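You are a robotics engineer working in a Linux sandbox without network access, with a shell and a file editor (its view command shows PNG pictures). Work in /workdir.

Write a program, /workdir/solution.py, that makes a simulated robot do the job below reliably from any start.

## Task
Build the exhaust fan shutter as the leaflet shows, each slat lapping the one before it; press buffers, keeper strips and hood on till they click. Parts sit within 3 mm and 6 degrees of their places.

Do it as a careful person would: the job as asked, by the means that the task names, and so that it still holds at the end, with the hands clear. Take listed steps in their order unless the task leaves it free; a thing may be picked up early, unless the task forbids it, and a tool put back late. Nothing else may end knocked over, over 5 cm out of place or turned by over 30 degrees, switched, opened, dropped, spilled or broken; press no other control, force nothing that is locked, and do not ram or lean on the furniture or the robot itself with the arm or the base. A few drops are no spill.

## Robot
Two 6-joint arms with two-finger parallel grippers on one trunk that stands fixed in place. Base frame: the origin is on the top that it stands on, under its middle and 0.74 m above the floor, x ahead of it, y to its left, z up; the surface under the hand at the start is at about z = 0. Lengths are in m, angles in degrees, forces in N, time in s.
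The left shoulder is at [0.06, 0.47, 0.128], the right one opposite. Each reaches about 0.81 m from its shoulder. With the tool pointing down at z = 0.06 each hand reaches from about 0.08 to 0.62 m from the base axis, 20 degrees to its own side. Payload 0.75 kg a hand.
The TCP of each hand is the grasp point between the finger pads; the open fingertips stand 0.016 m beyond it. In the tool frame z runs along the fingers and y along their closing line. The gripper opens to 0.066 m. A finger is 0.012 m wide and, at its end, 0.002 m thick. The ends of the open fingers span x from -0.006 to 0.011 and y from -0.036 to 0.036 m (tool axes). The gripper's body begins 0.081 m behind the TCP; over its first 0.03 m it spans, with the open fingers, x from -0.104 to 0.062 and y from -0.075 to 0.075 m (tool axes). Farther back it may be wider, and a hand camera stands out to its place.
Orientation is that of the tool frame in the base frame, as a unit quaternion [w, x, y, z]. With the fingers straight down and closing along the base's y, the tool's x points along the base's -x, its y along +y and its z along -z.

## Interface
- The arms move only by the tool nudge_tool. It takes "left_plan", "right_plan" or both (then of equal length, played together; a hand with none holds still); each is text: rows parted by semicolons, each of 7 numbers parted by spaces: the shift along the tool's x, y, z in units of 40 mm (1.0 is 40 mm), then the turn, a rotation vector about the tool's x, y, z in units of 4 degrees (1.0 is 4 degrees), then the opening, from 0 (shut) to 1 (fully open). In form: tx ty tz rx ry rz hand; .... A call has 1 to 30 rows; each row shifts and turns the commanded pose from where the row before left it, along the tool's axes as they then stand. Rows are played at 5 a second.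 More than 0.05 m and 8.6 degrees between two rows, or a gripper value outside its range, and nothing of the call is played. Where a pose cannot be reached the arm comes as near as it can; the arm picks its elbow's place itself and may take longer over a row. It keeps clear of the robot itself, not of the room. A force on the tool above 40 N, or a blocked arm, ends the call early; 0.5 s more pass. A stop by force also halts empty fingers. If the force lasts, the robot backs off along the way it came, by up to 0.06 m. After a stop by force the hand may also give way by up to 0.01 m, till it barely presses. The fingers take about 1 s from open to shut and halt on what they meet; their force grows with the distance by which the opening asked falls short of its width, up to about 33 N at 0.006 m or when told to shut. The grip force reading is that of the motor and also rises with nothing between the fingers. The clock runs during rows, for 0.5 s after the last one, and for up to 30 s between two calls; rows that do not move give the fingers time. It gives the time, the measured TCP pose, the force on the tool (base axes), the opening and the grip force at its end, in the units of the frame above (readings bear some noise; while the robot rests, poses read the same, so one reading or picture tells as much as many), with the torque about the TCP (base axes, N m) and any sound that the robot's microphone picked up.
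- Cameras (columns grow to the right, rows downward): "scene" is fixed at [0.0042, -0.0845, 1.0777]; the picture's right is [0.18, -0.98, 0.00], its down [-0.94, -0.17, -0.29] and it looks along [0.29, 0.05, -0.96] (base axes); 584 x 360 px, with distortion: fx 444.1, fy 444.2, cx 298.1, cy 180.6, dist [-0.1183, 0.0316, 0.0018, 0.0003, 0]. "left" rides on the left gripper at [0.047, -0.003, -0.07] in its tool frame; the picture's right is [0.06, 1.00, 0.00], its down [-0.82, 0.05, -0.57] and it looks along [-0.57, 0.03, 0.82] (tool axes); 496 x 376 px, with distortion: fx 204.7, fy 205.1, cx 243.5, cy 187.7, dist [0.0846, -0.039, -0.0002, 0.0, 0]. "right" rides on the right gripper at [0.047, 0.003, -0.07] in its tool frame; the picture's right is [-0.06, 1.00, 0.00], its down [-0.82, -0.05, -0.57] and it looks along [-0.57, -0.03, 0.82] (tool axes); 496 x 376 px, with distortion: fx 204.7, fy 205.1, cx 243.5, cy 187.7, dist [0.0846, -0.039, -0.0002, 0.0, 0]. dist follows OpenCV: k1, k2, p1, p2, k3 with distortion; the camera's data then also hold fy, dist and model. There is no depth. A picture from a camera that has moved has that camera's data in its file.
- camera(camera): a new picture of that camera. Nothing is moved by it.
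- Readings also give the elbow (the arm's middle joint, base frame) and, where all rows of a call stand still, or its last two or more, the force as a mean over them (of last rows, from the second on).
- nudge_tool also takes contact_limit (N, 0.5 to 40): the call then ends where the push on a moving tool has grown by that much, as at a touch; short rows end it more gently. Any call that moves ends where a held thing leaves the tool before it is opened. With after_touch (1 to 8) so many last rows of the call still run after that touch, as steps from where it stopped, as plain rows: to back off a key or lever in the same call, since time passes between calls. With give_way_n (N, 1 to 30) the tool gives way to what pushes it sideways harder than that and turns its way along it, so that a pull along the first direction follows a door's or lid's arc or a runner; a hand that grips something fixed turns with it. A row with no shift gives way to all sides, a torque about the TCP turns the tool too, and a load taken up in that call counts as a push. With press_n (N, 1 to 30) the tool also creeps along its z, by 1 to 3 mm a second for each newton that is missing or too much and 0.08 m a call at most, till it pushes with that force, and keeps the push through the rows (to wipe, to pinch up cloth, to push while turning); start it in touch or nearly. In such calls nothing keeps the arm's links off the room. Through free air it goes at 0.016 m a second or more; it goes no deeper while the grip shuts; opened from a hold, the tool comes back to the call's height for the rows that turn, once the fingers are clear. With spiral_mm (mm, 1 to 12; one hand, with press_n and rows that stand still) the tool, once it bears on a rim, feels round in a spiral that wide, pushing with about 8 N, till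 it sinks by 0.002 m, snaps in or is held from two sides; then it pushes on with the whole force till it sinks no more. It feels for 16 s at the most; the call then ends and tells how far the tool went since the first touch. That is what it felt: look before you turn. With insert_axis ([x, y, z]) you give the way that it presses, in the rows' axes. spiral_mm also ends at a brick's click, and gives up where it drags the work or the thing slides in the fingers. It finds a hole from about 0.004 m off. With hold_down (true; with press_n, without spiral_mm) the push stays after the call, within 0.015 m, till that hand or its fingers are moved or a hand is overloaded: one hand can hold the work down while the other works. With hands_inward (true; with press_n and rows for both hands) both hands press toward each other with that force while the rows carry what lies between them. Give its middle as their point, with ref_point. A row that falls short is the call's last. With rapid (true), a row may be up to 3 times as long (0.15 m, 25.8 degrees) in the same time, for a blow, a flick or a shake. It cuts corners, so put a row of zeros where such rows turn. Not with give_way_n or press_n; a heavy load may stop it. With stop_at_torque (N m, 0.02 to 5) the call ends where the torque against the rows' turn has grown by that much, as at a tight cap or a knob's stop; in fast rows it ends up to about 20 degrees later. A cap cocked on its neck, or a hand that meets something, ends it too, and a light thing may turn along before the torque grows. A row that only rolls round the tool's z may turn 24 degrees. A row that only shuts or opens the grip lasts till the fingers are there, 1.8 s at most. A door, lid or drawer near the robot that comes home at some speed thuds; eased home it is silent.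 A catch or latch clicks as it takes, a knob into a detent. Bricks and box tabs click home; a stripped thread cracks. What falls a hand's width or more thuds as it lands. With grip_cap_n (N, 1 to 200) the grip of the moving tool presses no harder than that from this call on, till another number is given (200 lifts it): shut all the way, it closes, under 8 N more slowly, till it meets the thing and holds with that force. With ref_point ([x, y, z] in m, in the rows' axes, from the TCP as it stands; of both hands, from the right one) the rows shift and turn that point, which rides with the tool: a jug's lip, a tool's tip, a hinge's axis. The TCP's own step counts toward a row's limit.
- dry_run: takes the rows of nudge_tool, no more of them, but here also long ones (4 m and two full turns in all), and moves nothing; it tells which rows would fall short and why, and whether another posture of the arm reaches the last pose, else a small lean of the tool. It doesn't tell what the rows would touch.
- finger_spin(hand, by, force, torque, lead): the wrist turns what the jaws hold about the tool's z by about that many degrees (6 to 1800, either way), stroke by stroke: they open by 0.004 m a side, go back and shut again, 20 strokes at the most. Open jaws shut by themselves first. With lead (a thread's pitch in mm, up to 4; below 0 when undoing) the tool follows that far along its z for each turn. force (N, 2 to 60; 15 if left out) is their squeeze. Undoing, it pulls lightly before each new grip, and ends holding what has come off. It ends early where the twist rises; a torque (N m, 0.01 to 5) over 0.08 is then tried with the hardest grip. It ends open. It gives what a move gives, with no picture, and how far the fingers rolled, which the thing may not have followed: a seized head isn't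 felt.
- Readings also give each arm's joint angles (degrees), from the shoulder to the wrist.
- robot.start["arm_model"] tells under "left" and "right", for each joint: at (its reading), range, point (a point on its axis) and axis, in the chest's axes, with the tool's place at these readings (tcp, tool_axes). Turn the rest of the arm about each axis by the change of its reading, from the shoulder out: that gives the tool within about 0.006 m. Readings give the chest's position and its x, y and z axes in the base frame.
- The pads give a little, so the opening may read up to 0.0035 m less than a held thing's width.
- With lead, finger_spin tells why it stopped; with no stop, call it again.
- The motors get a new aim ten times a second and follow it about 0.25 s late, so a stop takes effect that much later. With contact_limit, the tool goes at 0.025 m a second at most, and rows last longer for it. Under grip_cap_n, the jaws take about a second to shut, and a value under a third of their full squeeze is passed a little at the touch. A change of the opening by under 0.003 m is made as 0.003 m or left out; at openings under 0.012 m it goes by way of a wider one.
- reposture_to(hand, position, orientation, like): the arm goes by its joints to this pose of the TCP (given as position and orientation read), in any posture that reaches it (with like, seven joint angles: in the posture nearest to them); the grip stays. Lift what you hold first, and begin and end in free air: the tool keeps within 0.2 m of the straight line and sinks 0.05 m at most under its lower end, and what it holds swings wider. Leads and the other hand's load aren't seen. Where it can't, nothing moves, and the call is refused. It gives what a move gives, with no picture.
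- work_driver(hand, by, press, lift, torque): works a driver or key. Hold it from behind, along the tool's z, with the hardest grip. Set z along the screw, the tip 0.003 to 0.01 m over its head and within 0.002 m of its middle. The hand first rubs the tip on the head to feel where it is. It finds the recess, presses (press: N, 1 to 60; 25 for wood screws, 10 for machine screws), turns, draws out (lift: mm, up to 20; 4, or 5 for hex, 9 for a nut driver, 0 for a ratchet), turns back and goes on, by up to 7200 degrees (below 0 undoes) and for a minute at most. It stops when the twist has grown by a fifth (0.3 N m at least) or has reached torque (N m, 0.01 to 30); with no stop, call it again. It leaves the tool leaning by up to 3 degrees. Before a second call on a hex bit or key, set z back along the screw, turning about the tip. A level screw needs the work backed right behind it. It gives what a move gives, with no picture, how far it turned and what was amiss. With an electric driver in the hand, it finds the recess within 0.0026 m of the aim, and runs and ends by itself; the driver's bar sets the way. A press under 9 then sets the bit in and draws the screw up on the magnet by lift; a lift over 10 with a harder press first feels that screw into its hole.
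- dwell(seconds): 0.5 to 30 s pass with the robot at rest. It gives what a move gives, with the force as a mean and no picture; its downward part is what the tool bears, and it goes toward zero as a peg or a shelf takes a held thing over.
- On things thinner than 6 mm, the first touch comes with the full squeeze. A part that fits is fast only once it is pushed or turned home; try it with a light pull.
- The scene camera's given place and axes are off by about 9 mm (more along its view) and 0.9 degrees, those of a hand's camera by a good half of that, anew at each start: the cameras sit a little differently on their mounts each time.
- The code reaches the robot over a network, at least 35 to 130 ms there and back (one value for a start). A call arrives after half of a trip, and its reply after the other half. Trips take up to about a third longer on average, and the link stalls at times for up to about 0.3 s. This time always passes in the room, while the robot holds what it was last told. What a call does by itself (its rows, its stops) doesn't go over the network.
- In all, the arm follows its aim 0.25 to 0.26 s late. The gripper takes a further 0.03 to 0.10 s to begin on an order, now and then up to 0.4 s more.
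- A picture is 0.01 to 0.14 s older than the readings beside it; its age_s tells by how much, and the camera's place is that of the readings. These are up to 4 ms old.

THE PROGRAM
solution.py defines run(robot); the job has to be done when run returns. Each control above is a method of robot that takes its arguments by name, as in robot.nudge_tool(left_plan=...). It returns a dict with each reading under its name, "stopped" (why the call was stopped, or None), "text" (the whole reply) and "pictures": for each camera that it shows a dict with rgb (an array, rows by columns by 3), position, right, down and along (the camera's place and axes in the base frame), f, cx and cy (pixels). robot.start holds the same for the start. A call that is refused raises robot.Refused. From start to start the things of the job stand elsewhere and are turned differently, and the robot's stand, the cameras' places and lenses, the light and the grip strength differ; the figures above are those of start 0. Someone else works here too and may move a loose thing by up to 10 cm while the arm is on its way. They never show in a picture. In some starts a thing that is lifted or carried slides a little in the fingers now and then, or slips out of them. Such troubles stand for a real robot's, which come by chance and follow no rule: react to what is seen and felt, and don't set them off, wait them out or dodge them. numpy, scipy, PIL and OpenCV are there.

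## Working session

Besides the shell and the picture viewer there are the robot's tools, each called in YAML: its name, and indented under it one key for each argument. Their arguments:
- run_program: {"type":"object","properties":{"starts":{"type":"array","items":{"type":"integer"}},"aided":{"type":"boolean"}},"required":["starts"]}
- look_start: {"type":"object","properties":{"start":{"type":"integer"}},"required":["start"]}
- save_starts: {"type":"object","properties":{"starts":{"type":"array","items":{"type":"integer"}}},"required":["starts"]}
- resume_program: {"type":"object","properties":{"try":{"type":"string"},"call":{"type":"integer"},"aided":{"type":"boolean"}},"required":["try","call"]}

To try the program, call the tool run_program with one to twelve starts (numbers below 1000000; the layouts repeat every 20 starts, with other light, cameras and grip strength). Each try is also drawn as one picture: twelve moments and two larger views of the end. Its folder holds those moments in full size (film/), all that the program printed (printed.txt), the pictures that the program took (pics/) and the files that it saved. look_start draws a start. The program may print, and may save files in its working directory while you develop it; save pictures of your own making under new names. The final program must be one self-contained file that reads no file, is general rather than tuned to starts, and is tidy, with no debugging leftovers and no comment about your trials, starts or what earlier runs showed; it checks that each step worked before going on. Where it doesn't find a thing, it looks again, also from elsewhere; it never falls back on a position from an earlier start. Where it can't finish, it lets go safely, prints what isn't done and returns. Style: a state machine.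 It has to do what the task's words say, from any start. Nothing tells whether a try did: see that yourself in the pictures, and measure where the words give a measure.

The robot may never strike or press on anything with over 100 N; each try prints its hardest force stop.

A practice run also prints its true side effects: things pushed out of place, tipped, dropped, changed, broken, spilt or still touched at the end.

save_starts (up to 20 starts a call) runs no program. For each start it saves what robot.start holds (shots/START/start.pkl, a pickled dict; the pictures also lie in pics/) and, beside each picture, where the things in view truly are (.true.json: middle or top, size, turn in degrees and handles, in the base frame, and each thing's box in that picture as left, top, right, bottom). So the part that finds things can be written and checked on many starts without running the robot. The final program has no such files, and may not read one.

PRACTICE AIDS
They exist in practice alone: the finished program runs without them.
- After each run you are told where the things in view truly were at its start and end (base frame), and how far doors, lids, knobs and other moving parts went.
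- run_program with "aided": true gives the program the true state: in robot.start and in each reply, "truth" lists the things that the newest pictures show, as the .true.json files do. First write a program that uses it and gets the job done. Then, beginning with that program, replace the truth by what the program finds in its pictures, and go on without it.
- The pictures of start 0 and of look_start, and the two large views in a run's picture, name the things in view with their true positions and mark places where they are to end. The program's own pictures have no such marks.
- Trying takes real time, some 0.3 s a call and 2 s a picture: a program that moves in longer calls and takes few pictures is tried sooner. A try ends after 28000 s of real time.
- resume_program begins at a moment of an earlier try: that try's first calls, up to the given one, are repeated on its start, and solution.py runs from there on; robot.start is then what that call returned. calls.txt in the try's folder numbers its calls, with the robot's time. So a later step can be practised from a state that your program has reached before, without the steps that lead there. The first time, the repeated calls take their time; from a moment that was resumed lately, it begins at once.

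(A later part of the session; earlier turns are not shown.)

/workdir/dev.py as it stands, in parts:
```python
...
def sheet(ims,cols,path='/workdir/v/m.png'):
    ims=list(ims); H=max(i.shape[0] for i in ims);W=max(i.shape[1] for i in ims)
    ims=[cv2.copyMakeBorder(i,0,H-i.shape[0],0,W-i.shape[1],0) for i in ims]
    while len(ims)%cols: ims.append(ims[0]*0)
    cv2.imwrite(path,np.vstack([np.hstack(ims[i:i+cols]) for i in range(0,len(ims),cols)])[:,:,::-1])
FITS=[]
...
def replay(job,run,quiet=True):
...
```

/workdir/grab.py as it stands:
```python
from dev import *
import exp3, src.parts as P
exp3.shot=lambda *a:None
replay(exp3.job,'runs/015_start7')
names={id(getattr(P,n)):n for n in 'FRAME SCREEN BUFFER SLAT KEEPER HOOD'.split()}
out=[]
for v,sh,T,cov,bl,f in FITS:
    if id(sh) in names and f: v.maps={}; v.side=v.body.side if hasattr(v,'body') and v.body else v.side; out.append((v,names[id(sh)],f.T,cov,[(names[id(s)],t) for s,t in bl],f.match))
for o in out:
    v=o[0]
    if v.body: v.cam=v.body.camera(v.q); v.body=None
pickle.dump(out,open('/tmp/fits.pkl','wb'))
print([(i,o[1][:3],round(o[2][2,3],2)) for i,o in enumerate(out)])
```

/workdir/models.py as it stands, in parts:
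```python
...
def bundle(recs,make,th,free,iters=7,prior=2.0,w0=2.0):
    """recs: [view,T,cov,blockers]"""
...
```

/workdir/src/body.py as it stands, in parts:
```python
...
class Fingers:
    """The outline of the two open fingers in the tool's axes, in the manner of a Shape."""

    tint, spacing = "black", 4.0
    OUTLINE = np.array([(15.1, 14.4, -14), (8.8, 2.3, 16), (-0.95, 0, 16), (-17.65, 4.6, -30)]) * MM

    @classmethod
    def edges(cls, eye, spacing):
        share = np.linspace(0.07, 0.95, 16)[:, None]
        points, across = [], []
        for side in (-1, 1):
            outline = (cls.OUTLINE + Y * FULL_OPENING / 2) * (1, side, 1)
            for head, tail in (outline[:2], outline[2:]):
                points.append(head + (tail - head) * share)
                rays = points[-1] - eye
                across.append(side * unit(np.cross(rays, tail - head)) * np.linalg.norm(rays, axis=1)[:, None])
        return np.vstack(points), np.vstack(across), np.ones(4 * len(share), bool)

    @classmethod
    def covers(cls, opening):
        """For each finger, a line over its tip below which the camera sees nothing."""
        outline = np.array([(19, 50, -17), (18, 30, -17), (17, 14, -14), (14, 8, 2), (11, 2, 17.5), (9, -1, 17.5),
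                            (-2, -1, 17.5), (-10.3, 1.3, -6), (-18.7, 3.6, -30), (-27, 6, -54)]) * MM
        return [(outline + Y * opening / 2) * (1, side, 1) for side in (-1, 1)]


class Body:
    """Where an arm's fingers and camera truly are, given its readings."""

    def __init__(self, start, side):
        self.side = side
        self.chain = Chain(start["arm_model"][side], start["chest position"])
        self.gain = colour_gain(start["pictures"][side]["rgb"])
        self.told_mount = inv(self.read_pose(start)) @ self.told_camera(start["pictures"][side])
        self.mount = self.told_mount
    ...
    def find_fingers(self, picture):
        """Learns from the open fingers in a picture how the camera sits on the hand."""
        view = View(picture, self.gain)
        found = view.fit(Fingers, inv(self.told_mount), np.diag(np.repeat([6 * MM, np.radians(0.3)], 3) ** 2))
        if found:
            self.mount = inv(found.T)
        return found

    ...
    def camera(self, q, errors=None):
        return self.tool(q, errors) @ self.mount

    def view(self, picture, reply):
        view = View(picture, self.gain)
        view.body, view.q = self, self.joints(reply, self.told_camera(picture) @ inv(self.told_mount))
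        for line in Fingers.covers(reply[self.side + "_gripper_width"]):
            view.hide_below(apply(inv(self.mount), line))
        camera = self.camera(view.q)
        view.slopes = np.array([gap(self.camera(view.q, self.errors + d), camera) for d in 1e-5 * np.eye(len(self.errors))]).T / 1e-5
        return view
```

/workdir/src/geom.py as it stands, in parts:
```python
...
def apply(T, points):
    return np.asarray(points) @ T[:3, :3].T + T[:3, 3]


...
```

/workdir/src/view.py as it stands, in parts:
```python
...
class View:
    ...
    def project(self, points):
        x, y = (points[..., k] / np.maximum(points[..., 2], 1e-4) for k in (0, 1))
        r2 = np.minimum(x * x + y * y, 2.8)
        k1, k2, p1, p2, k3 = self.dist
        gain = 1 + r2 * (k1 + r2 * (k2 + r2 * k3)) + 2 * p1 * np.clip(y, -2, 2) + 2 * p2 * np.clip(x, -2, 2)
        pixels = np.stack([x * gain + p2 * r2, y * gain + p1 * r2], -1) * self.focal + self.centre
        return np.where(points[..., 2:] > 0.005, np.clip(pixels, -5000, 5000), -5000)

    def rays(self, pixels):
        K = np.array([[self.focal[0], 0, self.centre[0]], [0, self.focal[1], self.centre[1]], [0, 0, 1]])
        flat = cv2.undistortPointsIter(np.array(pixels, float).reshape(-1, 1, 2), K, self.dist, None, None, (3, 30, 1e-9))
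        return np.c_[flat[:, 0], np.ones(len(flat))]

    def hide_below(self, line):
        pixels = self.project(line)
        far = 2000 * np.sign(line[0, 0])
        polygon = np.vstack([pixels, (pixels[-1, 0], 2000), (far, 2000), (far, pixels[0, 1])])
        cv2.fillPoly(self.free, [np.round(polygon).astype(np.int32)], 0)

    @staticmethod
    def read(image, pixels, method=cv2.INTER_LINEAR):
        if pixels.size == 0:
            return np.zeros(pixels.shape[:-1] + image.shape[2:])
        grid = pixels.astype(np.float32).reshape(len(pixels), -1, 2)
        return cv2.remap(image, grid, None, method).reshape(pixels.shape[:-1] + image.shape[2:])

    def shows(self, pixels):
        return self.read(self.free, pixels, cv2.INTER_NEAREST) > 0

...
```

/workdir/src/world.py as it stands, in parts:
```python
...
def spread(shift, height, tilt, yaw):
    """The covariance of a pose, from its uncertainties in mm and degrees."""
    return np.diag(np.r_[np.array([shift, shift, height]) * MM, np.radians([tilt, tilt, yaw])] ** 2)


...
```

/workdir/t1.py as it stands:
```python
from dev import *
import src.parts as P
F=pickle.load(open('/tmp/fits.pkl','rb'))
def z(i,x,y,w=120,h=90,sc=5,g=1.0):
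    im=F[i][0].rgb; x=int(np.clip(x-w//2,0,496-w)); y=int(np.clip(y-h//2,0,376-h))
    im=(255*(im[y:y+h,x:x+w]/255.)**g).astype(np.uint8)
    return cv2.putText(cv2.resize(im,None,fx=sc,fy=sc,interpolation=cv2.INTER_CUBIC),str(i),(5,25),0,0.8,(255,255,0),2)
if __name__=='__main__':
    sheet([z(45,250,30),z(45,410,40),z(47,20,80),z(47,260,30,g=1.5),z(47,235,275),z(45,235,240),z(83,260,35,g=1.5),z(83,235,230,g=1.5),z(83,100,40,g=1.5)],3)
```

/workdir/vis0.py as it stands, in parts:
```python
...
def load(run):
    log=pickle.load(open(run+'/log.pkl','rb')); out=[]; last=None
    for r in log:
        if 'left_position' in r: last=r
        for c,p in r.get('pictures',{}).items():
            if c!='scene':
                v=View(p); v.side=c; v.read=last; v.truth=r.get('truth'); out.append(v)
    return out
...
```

View /workdir/v/m.png

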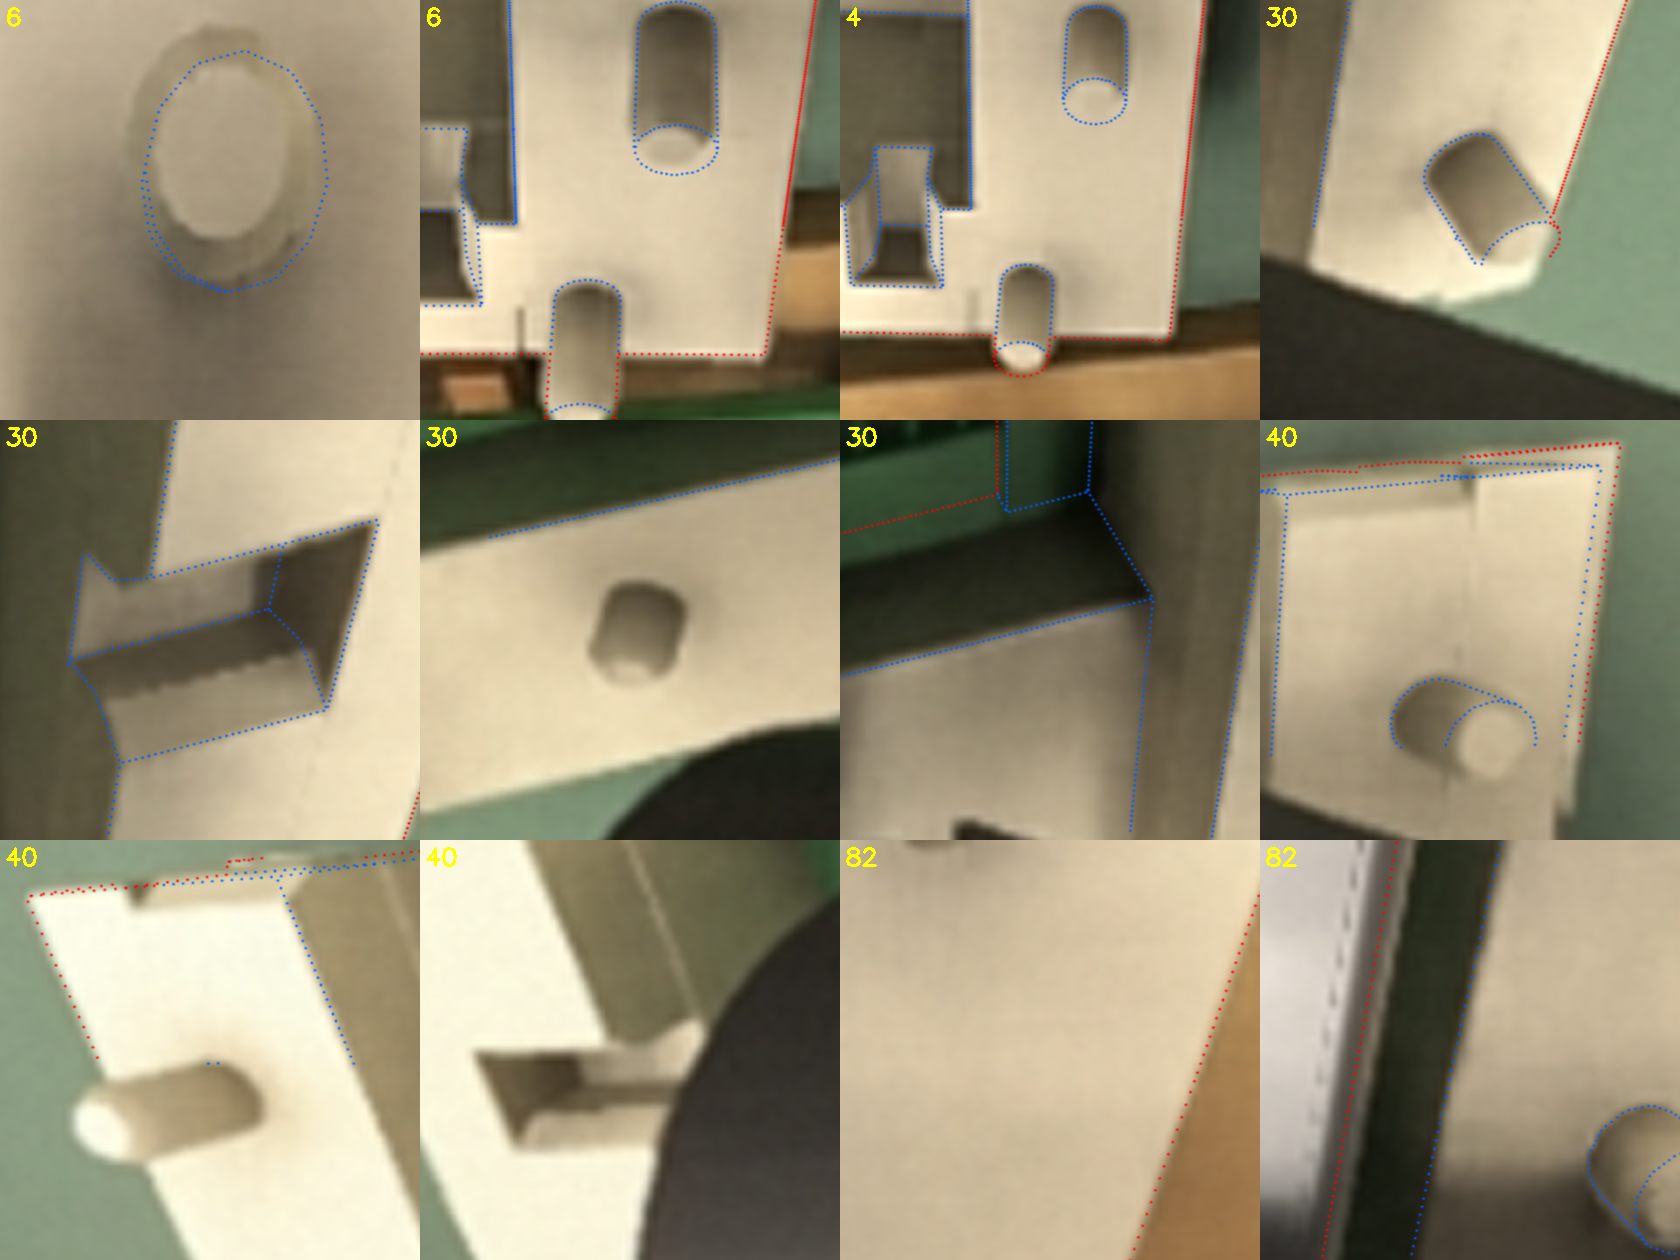

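```bash
cd /workdir && cat > t3.py <<'E'
from dev import *
log=pickle.load(open('runs/015_start7/log.pkl','rb'))
st=log[0][2]; B={s:Body(st,s) for s in ('left','right')}
for s in B: B[s].find_fingers(st['pictures'][s])
pics=[];last=st
for i,(n,k,r) in enumerate(log):
    if n=='camera': pics.append((i,k['camera'],last[k['camera']+'_gripper_width'],r['pictures'][k['camera']],last))
    else: last=r
if __name__=='__main__':
    print([(j,p[1][0],round(p[2]*1e3)) for j,p in enumerate(pics)])
    ims=[]
    for w in (66,40,17,11):
        p=[p for p in pics if p[1]=='right' and abs(p[2]*1e3-w)<1.5][0]
        v=B['right'].view(p[3],p[4]); im=(255*(v.rgb/255.)**0.6).astype(np.uint8)
        im=cv2.resize(im,None,fx=2,fy=2); m=cv2.resize(v.free,None,fx=2,fy=2,interpolation=cv2.INTER_NEAREST)
        cv2.drawContours(im,cv2.findContours(m,cv2.RETR_LIST,1)[0],-1,(255,0,0),1)
        for x in range(0,496,50): cv2.line(im,(2*x,0),(2*x,752),(0,0,255),1)
        for y in range(0,376,50): cv2.line(im,(0,2*y),(992,2*y),(0,0,255),1)
        ims.append(im[200:])
    sheet(ims,2)
E
python3 t3.py
```

```text
[(0, 'l', 66), (1, 'l', 66), (2, 'l', 66), (3, 'l', 66), (4, 'l', 45), (5, 'l', 22), (6, 'l', 22), (7, 'l', 22), (8, 'l', 22), (9, 'l', 66), (10, 'r', 66), (11, 'r', 66), (12, 'r', 66), (13, 'r', 66), (14, 'r', 40), (15, 'r', 40), (16, 'r', 11), (17, 'r', 11), (18, 'r', 11), (19, 'r', 11), (20, 'r', 30), (21, 'r', 30), (22, 'r', 35), (23, 'r', 35), (24, 'r', 11), (25, 'r', 11), (26, 'r', 11), (27, 'r', 11), (28, 'r', 30), (29, 'r', 35), (30, 'r', 35), (31, 'r', 11), (32, 'r', 11), (33, 'r', 11), (34, 'r', 11), (35, 'r', 30), (36, 'l', 52), (37, 'l', 52), (38, 'l', 36), (39, 'l', 36), (40, 'l', 36), (41, 'l', 45), (42, 'l', 52), (43, 'l', 52), (44, 'l', 36), (45, 'l', 36), (46, 'l', 36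), (47, 'l', 45), (48, 'l', 52), (49, 'l', 52), (50, 'l', 36), (51, 'l', 36), (52, 'l', 36), (53, 'l', 45), (54, 'l', 52), (55, 'l', 52), (56, 'l', 36), (57, 'l', 36), (58, 'l', 36), (59, 'l', 45), (60, 'l', 52), (61, 'l', 52), (62, 'l', 36), (63, 'l', 36), (64, 'l', 36), (65, 'l', 45), (66, 'r', 40), (67, 'r', 40), (68, 'r', 17), (69, 'r', 17), (70, 'r', 17), (71, 'r', 35), (72, 'r', 40), (73, 'r', 40), (74, 'r', 17), (75, 'r', 17), (76, 'r', 17), (77, 'r', 35), (78, 'r', 40), (79, 'r', 40), (80, 'r', 17), (81, 'r', 17), (82, 'r', 17), (83, 'r', 35)]
```

View /workdir/v/m.png

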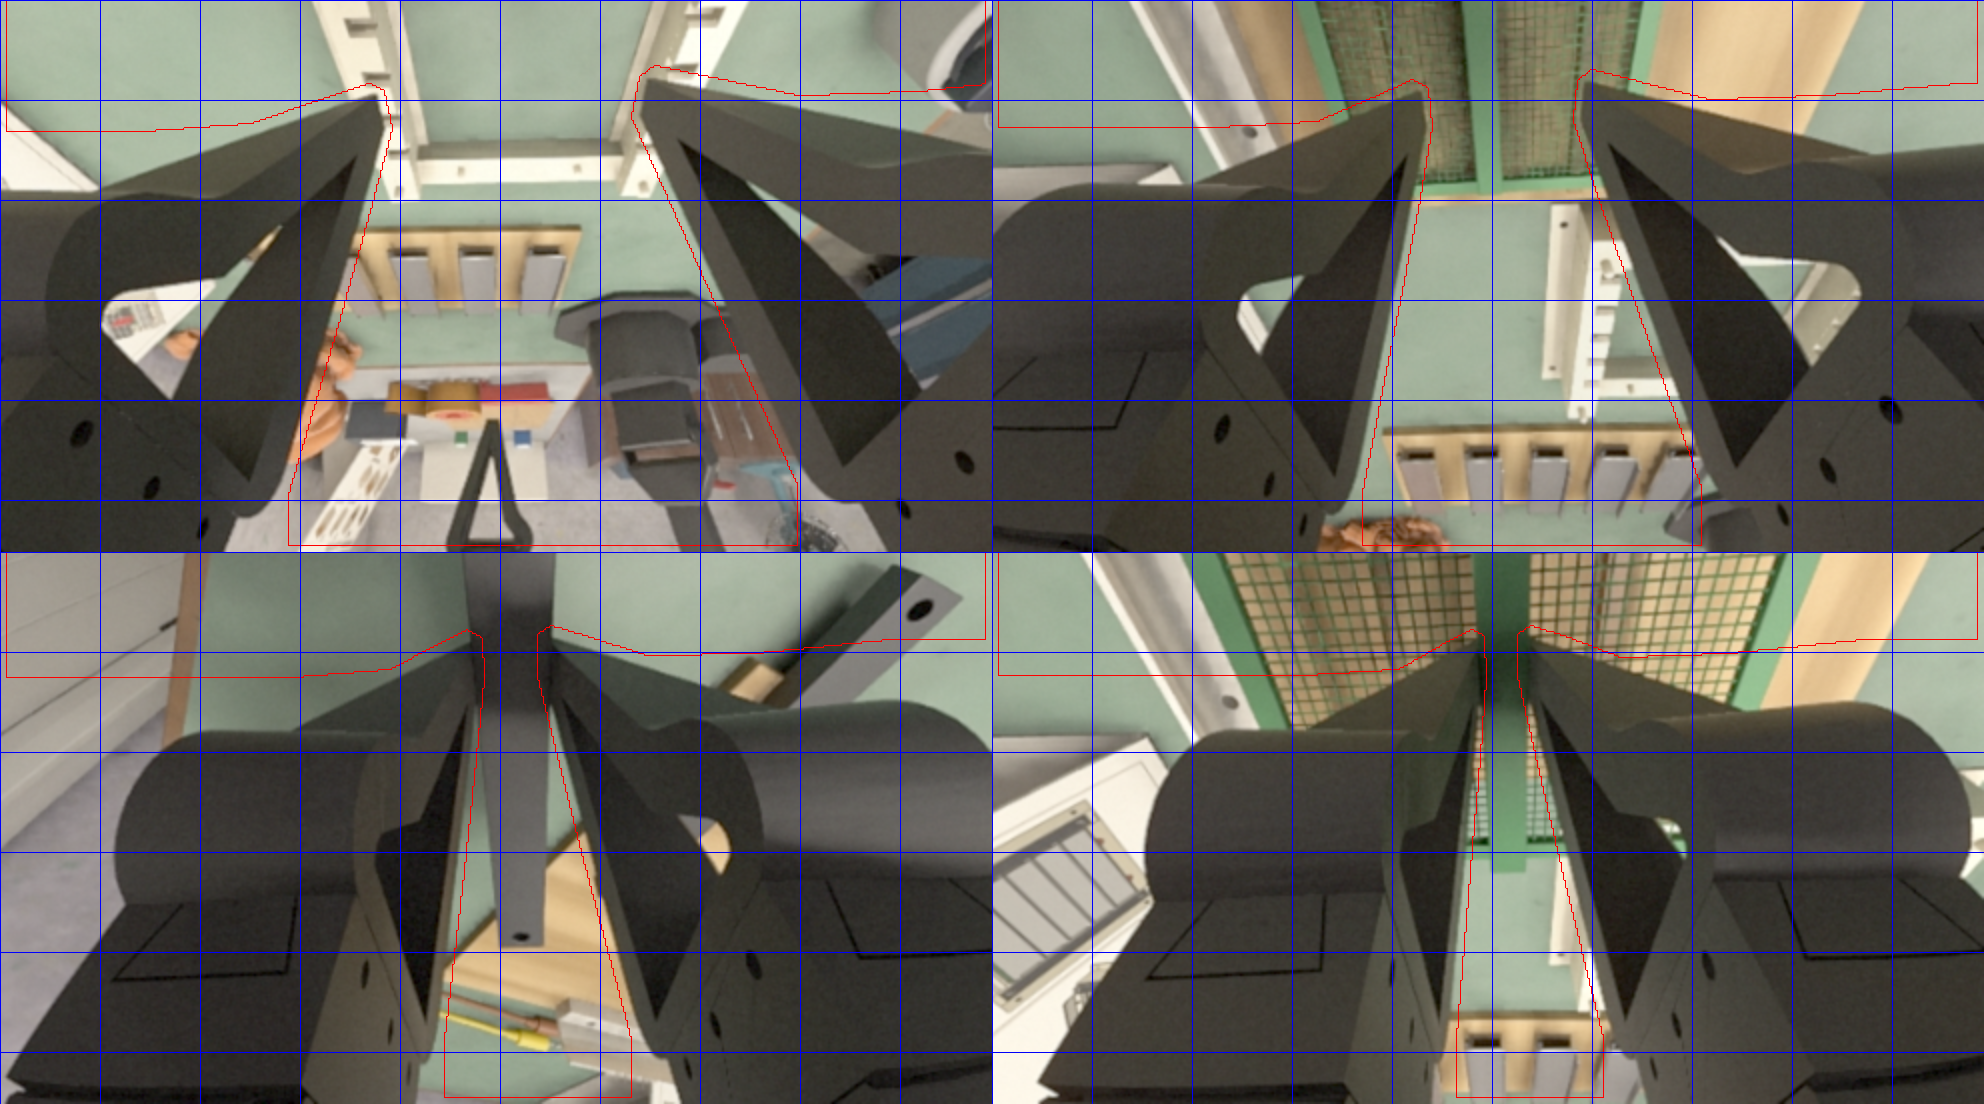

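```bash
cd /workdir && cat > t4.py <<'E'
from t3 import *
p=[p for p in pics if p[1]=='right' and abs(p[2]*1e3-11)<1.5][0]; b=B['right']; v=b.view(p[3],p[4])
for u,w,d in ((190,186,34),(116,186,33),(92,196,32),(76,220,32),(72,250,32),(74,270,32),(20,360,26),(20,400,26),(200,400,26),(300,172,34),(432,170,33),(470,186,32),(490,215,32),(494,250,32)):
    P=apply(b.mount,v.rays([(u,w)])*d*MM)[0]*1e3; print(u,w,P[0].round(1),(abs(P[1])-p[2]*500).round(1),P[2].round(1))
E
python3 t4.py
```

```text
190 186 31.2 7.8 -51.7
116 186 32.4 18.9 -52.5
92 196 31.9 21.8 -54.2
76 220 29.1 24.3 -56.2
72 250 25.4 25.0 -58.8
74 270 23.0 24.8 -60.6
20 360 19.2 27.3 -70.6
20 400 14.4 28.8 -74.1
200 400 14.4 5.2 -73.2
300 172 32.0 -0.4 -50.3
432 170 31.6 19.4 -51.1
470 186 29.9 24.0 -53.3
490 215 26.2 26.9 -55.8
494 250 21.8 27.4 -58.9
```

```bash
cd /workdir && python3 - <<'E'
import re
s=open('src/body.py').read()
a=s.index('    @classmethod\n    def covers'); b=s.index('class Body')
s=s[:a]+'''    @classmethod
    def covers(cls, opening):
        """Closed outlines round all that the fingers and their knuckles hide from the camera."""
        finger = [(11, 2, 17.5), (9, -1, 17.5), (-2, -1, 17.5), (-10.3, 1, -6), (-18.7, 3, -30), (-27, 3, -54), (10, 5, -76),
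                  (22, 27, -44), (16.4, 14.6, -14)]
        knuckle = [(32, 8, -51), (32.3, 19.5, -52), (30.5, 24.5, -54), (26, 27, -57), (22, 27.5, -60), (19, 29, -70),
                   (10, 30, -77), (10, 5, -76)]
        return [(np.array(outline) * MM + Y * opening / 2) * (1, side, 1) for outline in (finger, knuckle) for side in (-1, 1)]


'''+s[b:]
s=s.replace('''        for line in Fingers.covers(reply[self.side + "_gripper_width"]):
            view.hide_below(apply(inv(self.mount), line))''','''        for outline in Fingers.covers(reply[self.side + "_gripper_width"]):
            view.hide(apply(inv(self.mount), outline))''')
open('src/body.py','w').write(s)
s=open('src/view.py').read()
a=s.index('    def hide_below'); b=s.index('    @staticmethod\n    def read')
s=s[:a]+'''    def hide(self, outline):
        points = np.linspace(outline, np.roll(outline, -1, 0), 4, endpoint=False, axis=1).reshape(-1, 3)
        cv2.fillPoly(self.free, [np.round(self.project(points)).astype(np.int32)], 0)

'''+s[b:]
open('src/view.py','w').write(s)
E
python3 t3.py >/dev/null; python3 - <<'E'
import cv2
im=cv2.imread('/workdir/v/m.png'); cv2.imwrite('/workdir/v/m.png',cv2.resize(im,None,fx=0.6,fy=0.6,interpolation=cv2.INTER_AREA))
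E
```

```text
(no output)
```

View /workdir/v/m.png

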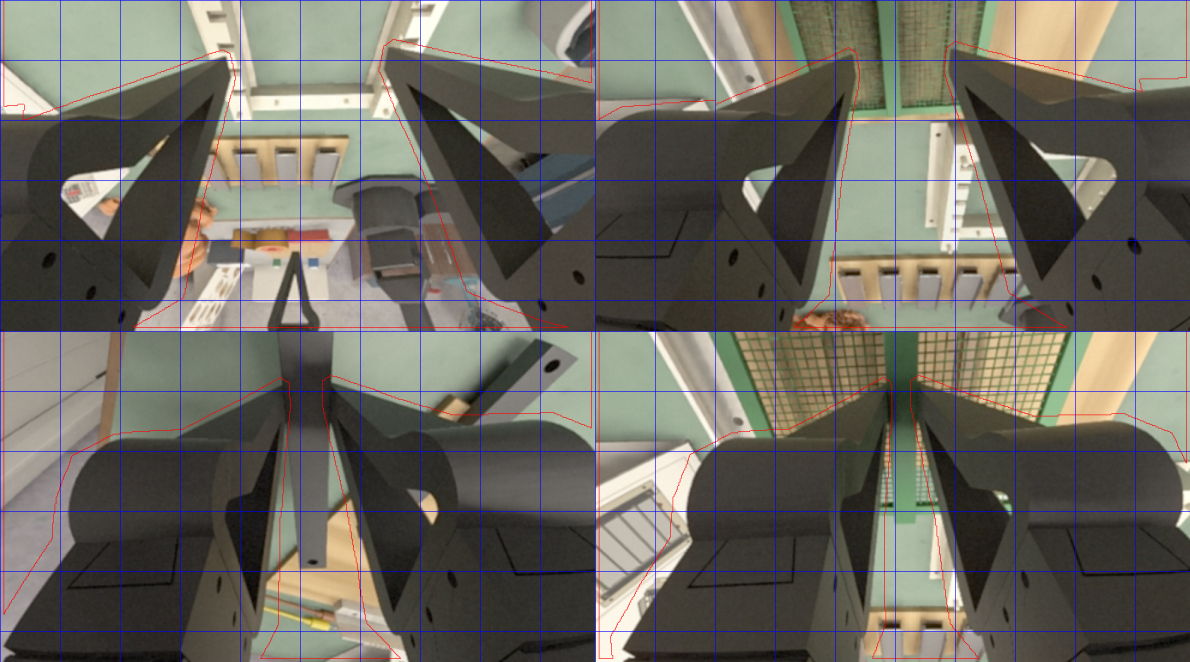

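```bash
cd /workdir && sed -i 's/(-27, 3, -54), (10, 5, -76),/(-27, 3, -54), (0, 0.5, -82),/; s/(10, 30, -77), (10, 5, -76)\]/(10, 34, -79), (10, 2, -79)]/' src/body.py && python3 grab.py >/dev/null && cat > t5.py <<'E'
from t1 import *
import models as M
def recs(name,idx=None,minm=0.7):
    return [[v,T,spread(2,2,2,2),[(getattr(P,n),t) for n,t in bl]] for i,(v,n,T,cov,bl,m) in enumerate(F) if n==name and m>minm and (idx is None or i in idx)]
if __name__=='__main__':
    R=recs('FRAME'); print(len(R))
    th=dict(M.FR); free=[k for k in th if k not in('xf','yo')]; th['xf']=106
    th=M.bundle(R,M.frame,th,free,6)
E
time python3 t5.py
```

```text
5
rms 0.32 inl 0.82 xi=70.31(0.11) xo=90.47(0.16) zf=1.89(0.55) yis=70.44(0.14) yih=74.04(0.11) H=32.20(0.26) Hs=17.48(0.35) xl=63.61(0.11) zl=1.26(0.26) xp=82.38(0.17) p0=-46.54(0.21) pitch=28.14(0.06) wt=4.83(0.08) wb=3.22(0.10) zc=27.47(0.80) zp=23.88(0.36) kx=81.42(0.33) ky=80.14(0.25) kr=2.69(0.16) kz=41.97(0.59) hx=44.80(0.21) hy=85.90(0.18) hr=2.57(0.11) hz=42.95(0.61) bx=39.91(0.40) by=-78.84(0.50) br=1.90(0.23) bz=25.60(1.20) ox=98.20(2.00) oy=80.00(2.00) orr=2.70(2.00)replay ended at 14

real	0m2.694s
user	0m2.643s
sys	0m0.224s
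```

```bash
cd /workdir && cat > grab.py <<'E'
from dev import *
import exp3, src.parts as P
exp3.shot=lambda *a:None
oldview=Body.view
def view(self,picture,reply):
    v=oldview(self,picture,reply); v.free2=v.free.copy(); v.free[3:-3,3:-3]=1
    outline = np.array([(19, 50, -17), (18, 30, -17), (17, 14, -14), (14, 8, 2), (11, 2, 17.5), (9, -1, 17.5),(-2, -1, 17.5), (-10.3, 1.3, -6), (-18.7, 3.6, -30), (-27, 6, -54)]) * MM
    for side in (-1,1):
        line=apply(inv(self.mount),(outline + Y * reply[self.side + "_gripper_width"] / 2) * (1, side, 1))
        pixels = v.project(line); far = 2000 * np.sign(line[0, 0])
        cv2.fillPoly(v.free, [np.round(np.vstack([pixels, (pixels[-1, 0], 2000), (far, 2000), (far, pixels[0, 1])])).astype(np.int32)], 0)
    return v
Body.view=view
replay(exp3.job,'runs/015_start7')
names={id(getattr(P,n)):n for n in 'FRAME SCREEN BUFFER SLAT KEEPER HOOD'.split()}
out=[]
for v,sh,T,cov,bl,f in FITS:
    if id(sh) in names and f: v.maps={}; v.side=v.body.side if hasattr(v,'body') and v.body else v.side; out.append((v,names[id(sh)],f.T,cov,[(names[id(s)],t) for s,t in bl],f.match))
for o in out:
    v=o[0]
    if v.body: v.cam=v.body.camera(v.q); v.mount=v.body.mount; v.body=None; v.free=v.free2
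pickle.dump(out,open('/workdir/fits.pkl','wb')); print(len(out))
E
python3 grab.py; sed -i 's#/tmp/fits.pkl#/workdir/fits.pkl#' t1.py; python3 t5.py
```

```text
108
36
rms 0.38 inl 0.81 xi=70.23(0.04) xo=90.23(0.06) zf=2.45(0.25) yis=70.30(0.05) yih=74.19(0.04) H=32.50(0.14) Hs=17.49(0.14) xl=63.52(0.05) zl=1.70(0.16) xp=82.38(0.06) p0=-46.47(0.07) pitch=28.16(0.02) wt=4.91(0.02) wb=2.95(0.04) zc=28.15(0.24) zp=24.18(0.16) kx=81.03(0.07) ky=80.19(0.06) kr=2.60(0.04) kz=42.06(0.17) hx=45.08(0.06) hy=86.15(0.06) hr=2.63(0.03) hz=41.85(0.18) bx=40.11(0.13) by=-79.38(0.17) br=2.33(0.08) bz=24.81(0.33) ox=98.20(0.22) oy=80.10(0.24) orr=2.82(0.15)
```

```bash
cd /workdir && cat > t6.py <<'E'
from t5 import *
print('slat held/board')
for idx in ([i for i in range(44,84) if (i-44)%8 in (0,1,2,3,5)],):
    R=recs('SLAT',idx); th=dict(M.SL,L=68.6,Lp=80.5,y0=-18.3,y1=-16.8,y2=15.8,yp=15.4,z1=-1.1,zl=7.1,zp=-4.4,rr=2.85)
    th=M.bundle(R,M.slat,th,[k for k in th if k not in ('Lp','y0','zl')],6)
R=recs('KEEPER'); th=M.bundle(R,M.keeper,M.KE,['W','h','hx','hy','hr'],6)
R=recs('HOOD'); th=M.bundle(R,M.hood,M.HO,[k for k in M.HO if k not in('L',)],6)
R=recs('SCREEN'); th=M.bundle(R,M.screen,M.SC,[k for k in M.SC if k not in('xo',)],6)
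R=recs('BUFFER',[24,25,34,35]); th=M.bundle(R,M.buffer,M.BU,['h'],6)
R=recs('BUFFER',[33,43]); th=M.bundle(R,M.buffer,M.BU,['h'],6)
ims=[cv2.putText(cv2.resize((255*(F[i][0].rgb/255.)**0.8).astype(np.uint8),None,fx=1.3,fy=1.3,interpolation=cv2.INTER_CUBIC),str(i),(5,25),0,0.8,(255,255,0),2) for i in (100,101,102,104,106,107)]
sheet(ims,3)
E
python3 t6.py
```

```text
slat held/board
rms 0.41 inl 0.81 L=68.89(0.16) y1=-16.83(0.03) y2=16.08(0.10) yp=15.02(0.10) t=-0.40(0.34) z1=-1.21(0.24) zp=-5.07(0.31) rr=2.98(0.04) rp=2.25(0.03)
rms 0.29 inl 0.83 W=8.92(0.04) h=11.99(0.83) hx=80.47(0.09) hy=0.06(0.06) hr=3.67(0.04)
rms 0.25 inl 0.80 W=9.00(0.76) h=9.50(0.82) y0=9.00(2.00) y1=8.85(0.78) z1=23.37(0.88) y3=1.99(0.84) t0=3.20(2.00) t1=3.20(2.00) z1i=22.50(2.00) t3=3.13(0.06) H=35.80(0.82) Hi=36.06(0.84) hx=45.03(0.27) hy=0.12(0.82) hr=3.49(0.26)
rms 0.30 inl 0.80 yo=70.90(0.13) xi=61.07(0.03) yi=63.06(0.11) h=2.72(0.77) bx=60.88(0.07) by=5.81(0.03) H=14.43(0.78) b0=2.70(0.77)
rms 0.27 inl 0.81 h=9.76(0.78)
rms 0.21 inl 0.86 h=11.95(1.72)
```

View /workdir/v/m.png

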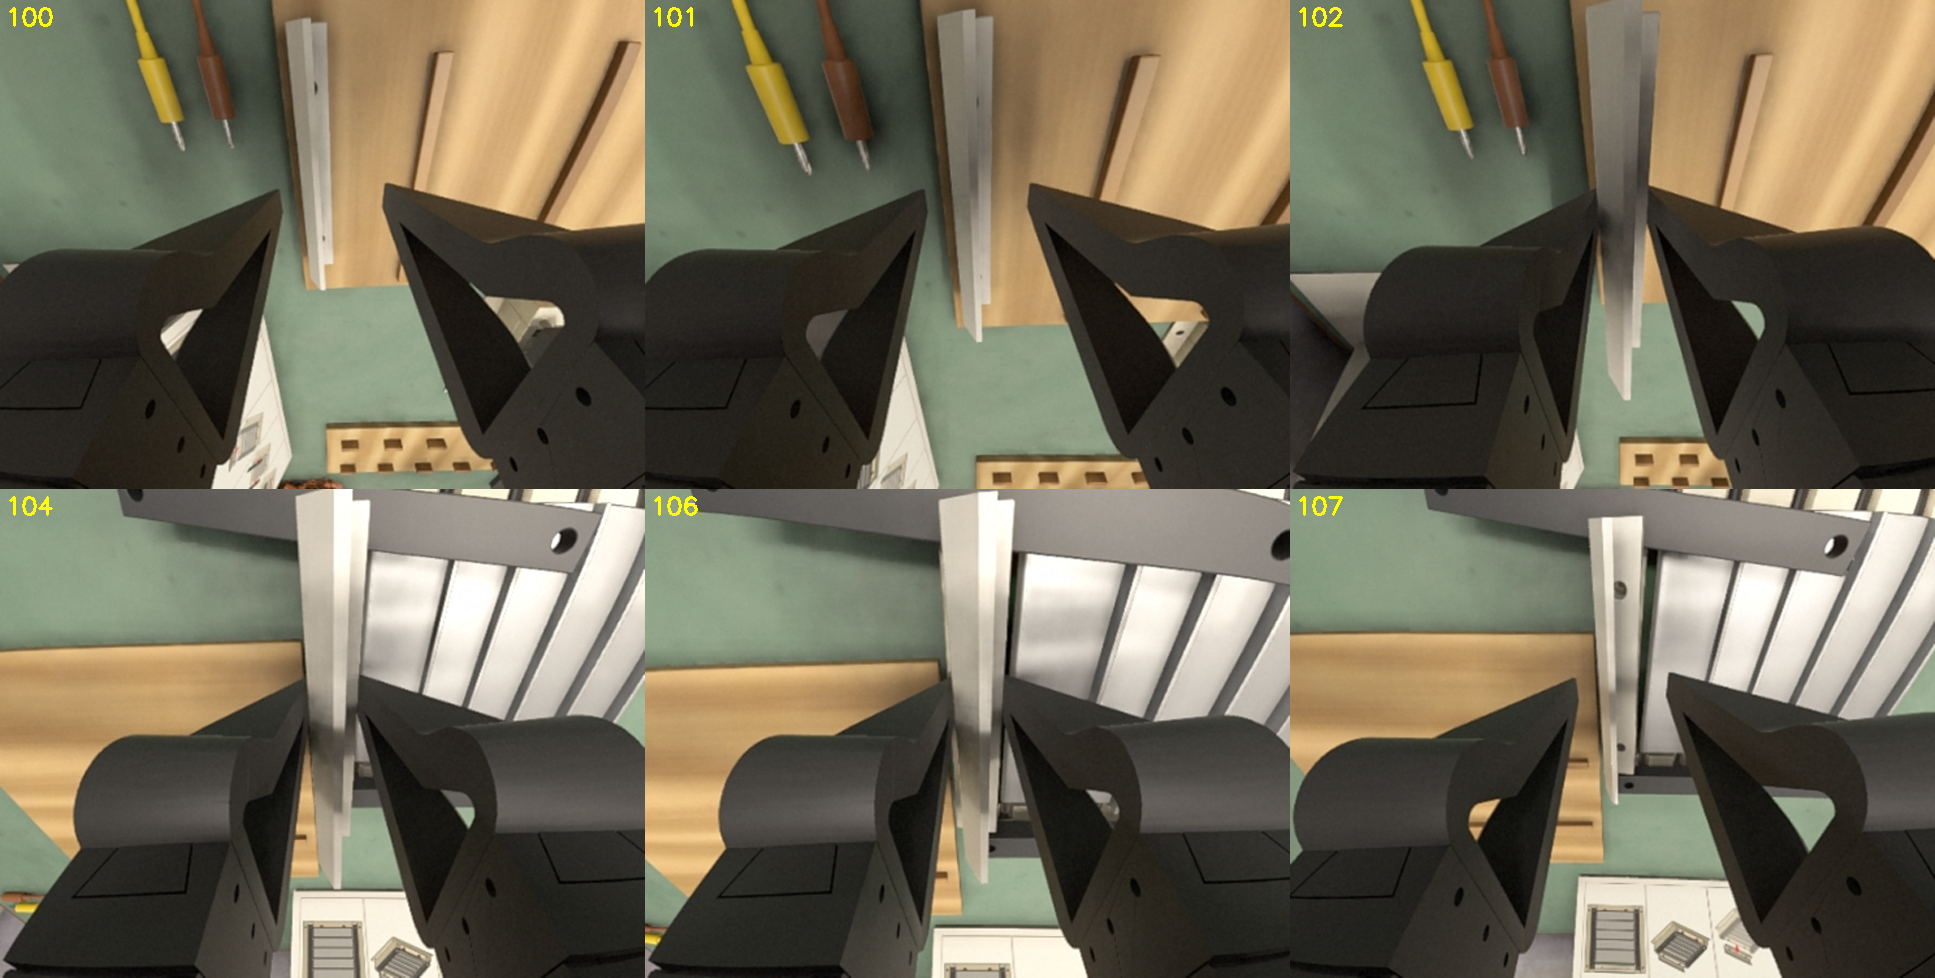

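```bash
cd /workdir && df -h . | tail -1; du -sh runs; free -g | head -2; sed -n 180,192p runs/015_start7/calls.txt | cut -c1-150; python3 - <<'E'
import pickle,collections
for run in ('015_start7','016_start7'):
    try: log=pickle.load(open('/workdir/runs/%s/log.pkl'%run,'rb'))
    except Exception as e: print(e); continue
    print([i for i,l in enumerate(log) if l[0]=='camera'][33:40])
    c=collections.Counter()
    for n,k,r in log:
        for l in r['text'].split('\n'):
            if not l.startswith(('left_','right_','t:','chest')): c[l[:200]]+=1
        if r.get('stopped'): c['STOP '+r['stopped']]+=1
    for l,n in c.most_common(25): print(n,l)
    print([ (k,v) for k,v in log[120][2].items() if k not in('text','pictures','truth')])
E
ls runs
```

```text
/dev/vda        252G  2.1G   80G   3% /
328M	runs
               total        used        free      shared  buff/cache   available
Mem:               3           0           3           0           0           3
180 255.7 s nudge_tool
181 256.7 s nudge_tool
182 257.7 s nudge_tool
183 259.1 s nudge_tool
184 260.5 s nudge_tool
185 262.3 s nudge_tool
186 262.4 s camera
187 266.6 s nudge_tool
188 266.7 s camera
189 268.0 s nudge_tool
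190 268.1 s camera
191 269.3 s nudge_tool
192 270.7 s nudge_tool
[144, 145, 156, 160, 162, 167, 169]
207 stops so far: 1, the hardest at 50 N
84 taken
48 left joints allow a turn about the tool's z of: [60.0, -280.0]
24 right joints allow a turn about the tool's z of: [100.0, -250.0]
24 right joints allow a turn about the tool's z of: [170.0, -170.0]
18 right joints allow a turn about the tool's z of: [100.0, -240.0]
18 right joints allow a turn about the tool's z of: [180.0, -160.0]
16 right joints allow a turn about the tool's z of: [130.0, -210.0]
16 left joints allow a turn about the tool's z of: [50.0, -290.0]
15 left joints allow a turn about the tool's z of: [100.0, -240.0]
14 left joints allow a turn about the tool's z of: [120.0, -220.0]
14 right joints allow a turn about the tool's z of: [10.0, -330.0]
14 right joints allow a turn about the tool's z of: [200.0, -150.0]
12 left joints allow a turn about the tool's z of: [60.0, -290.0]
10 right joints allow a turn about the tool's z of: [210.0, -130.0]
10 right joints allow a turn about the tool's z of: [190.0, -150.0]
9 right joints allow a turn about the tool's z of: [190.0, -160.0]
9 left joints allow a turn about the tool's z of: [110.0, -230.0]
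8 right hand out of reach, approached as far as the arm can: row 1 (row 1: the arm would meet the robot's body; short by 0.033 m and 4.0 degrees)
6 right joints allow a turn about the tool's z of: [140.0, -200.0]
6 right joints allow a turn about the tool's z of: [220.0, -120.0]
5 right joints allow a turn about the tool's z of: [230.0, -120.0]
4 right joints allow a turn about the tool's z of: [150.0, -200.0]
3 left joints allow a turn about the tool's z of: [210.0, -130.0]
2 left joints allow a turn about the tool's z of: [120.0, -230.0]
[('stopped', None), ('t', 166.0), ('left_position', [0.246, 0.2925, 0.1619]), ('left_orientation', [-0.003, -0.006, 0.999, -0.039]), ('left_wrist_force', [0.6, -1.0, 0.0]), ('left_torque', [-0.03, -0.03, -0.04]), ('left_gripper_width', 0.0658), ('left_grasp_force', 0.0), ('left_joint angles', [40.8, -19.5, 0.0, 122.9, 3.8, 74.0, 40.5]), ('left_elbow', [0.0271, 0.4991, 0.431]), ('right_position', [0.1918, 0.1045, 0.0372]), ('right_orientation', [0.036, -0.634, 0.756, 0.161]), ('right_wrist_force', [1.3, 4.1, 12.0]), ('right_torque', [-0.05, -0.06, 0.0]), ('right_gripper_width', 0.011), ('right_grasp_force', 33.0), ('right_joint angles', [72.6, 44.1, 0.0, 60.6, 15.0, 62.5, -12.8]), ('right_elbow', [0.135, -0.2299, 0.3019]), ("right joints allow a turn about the tool's z of", [180.0, -160.0]), ('chest position', [-0.0001, 0.0001, 0.128]), ('chest axes', [[1.0, 0.0, 0.0001], [0.0, 1.0, 0.0], [-0.0001, 0.0, 1.0]])]
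[Errno 2] No such file or directory: '/workdir/runs/016_start7/log.pkl'
002_start1
003_start0
004_start0
005_start7
006_start0
006_start12
006_start7
007_start0
008_start7
009_start7
010_start0
011_start7
012_start1
013_start1
014_start1
015_start7
016_start1
```

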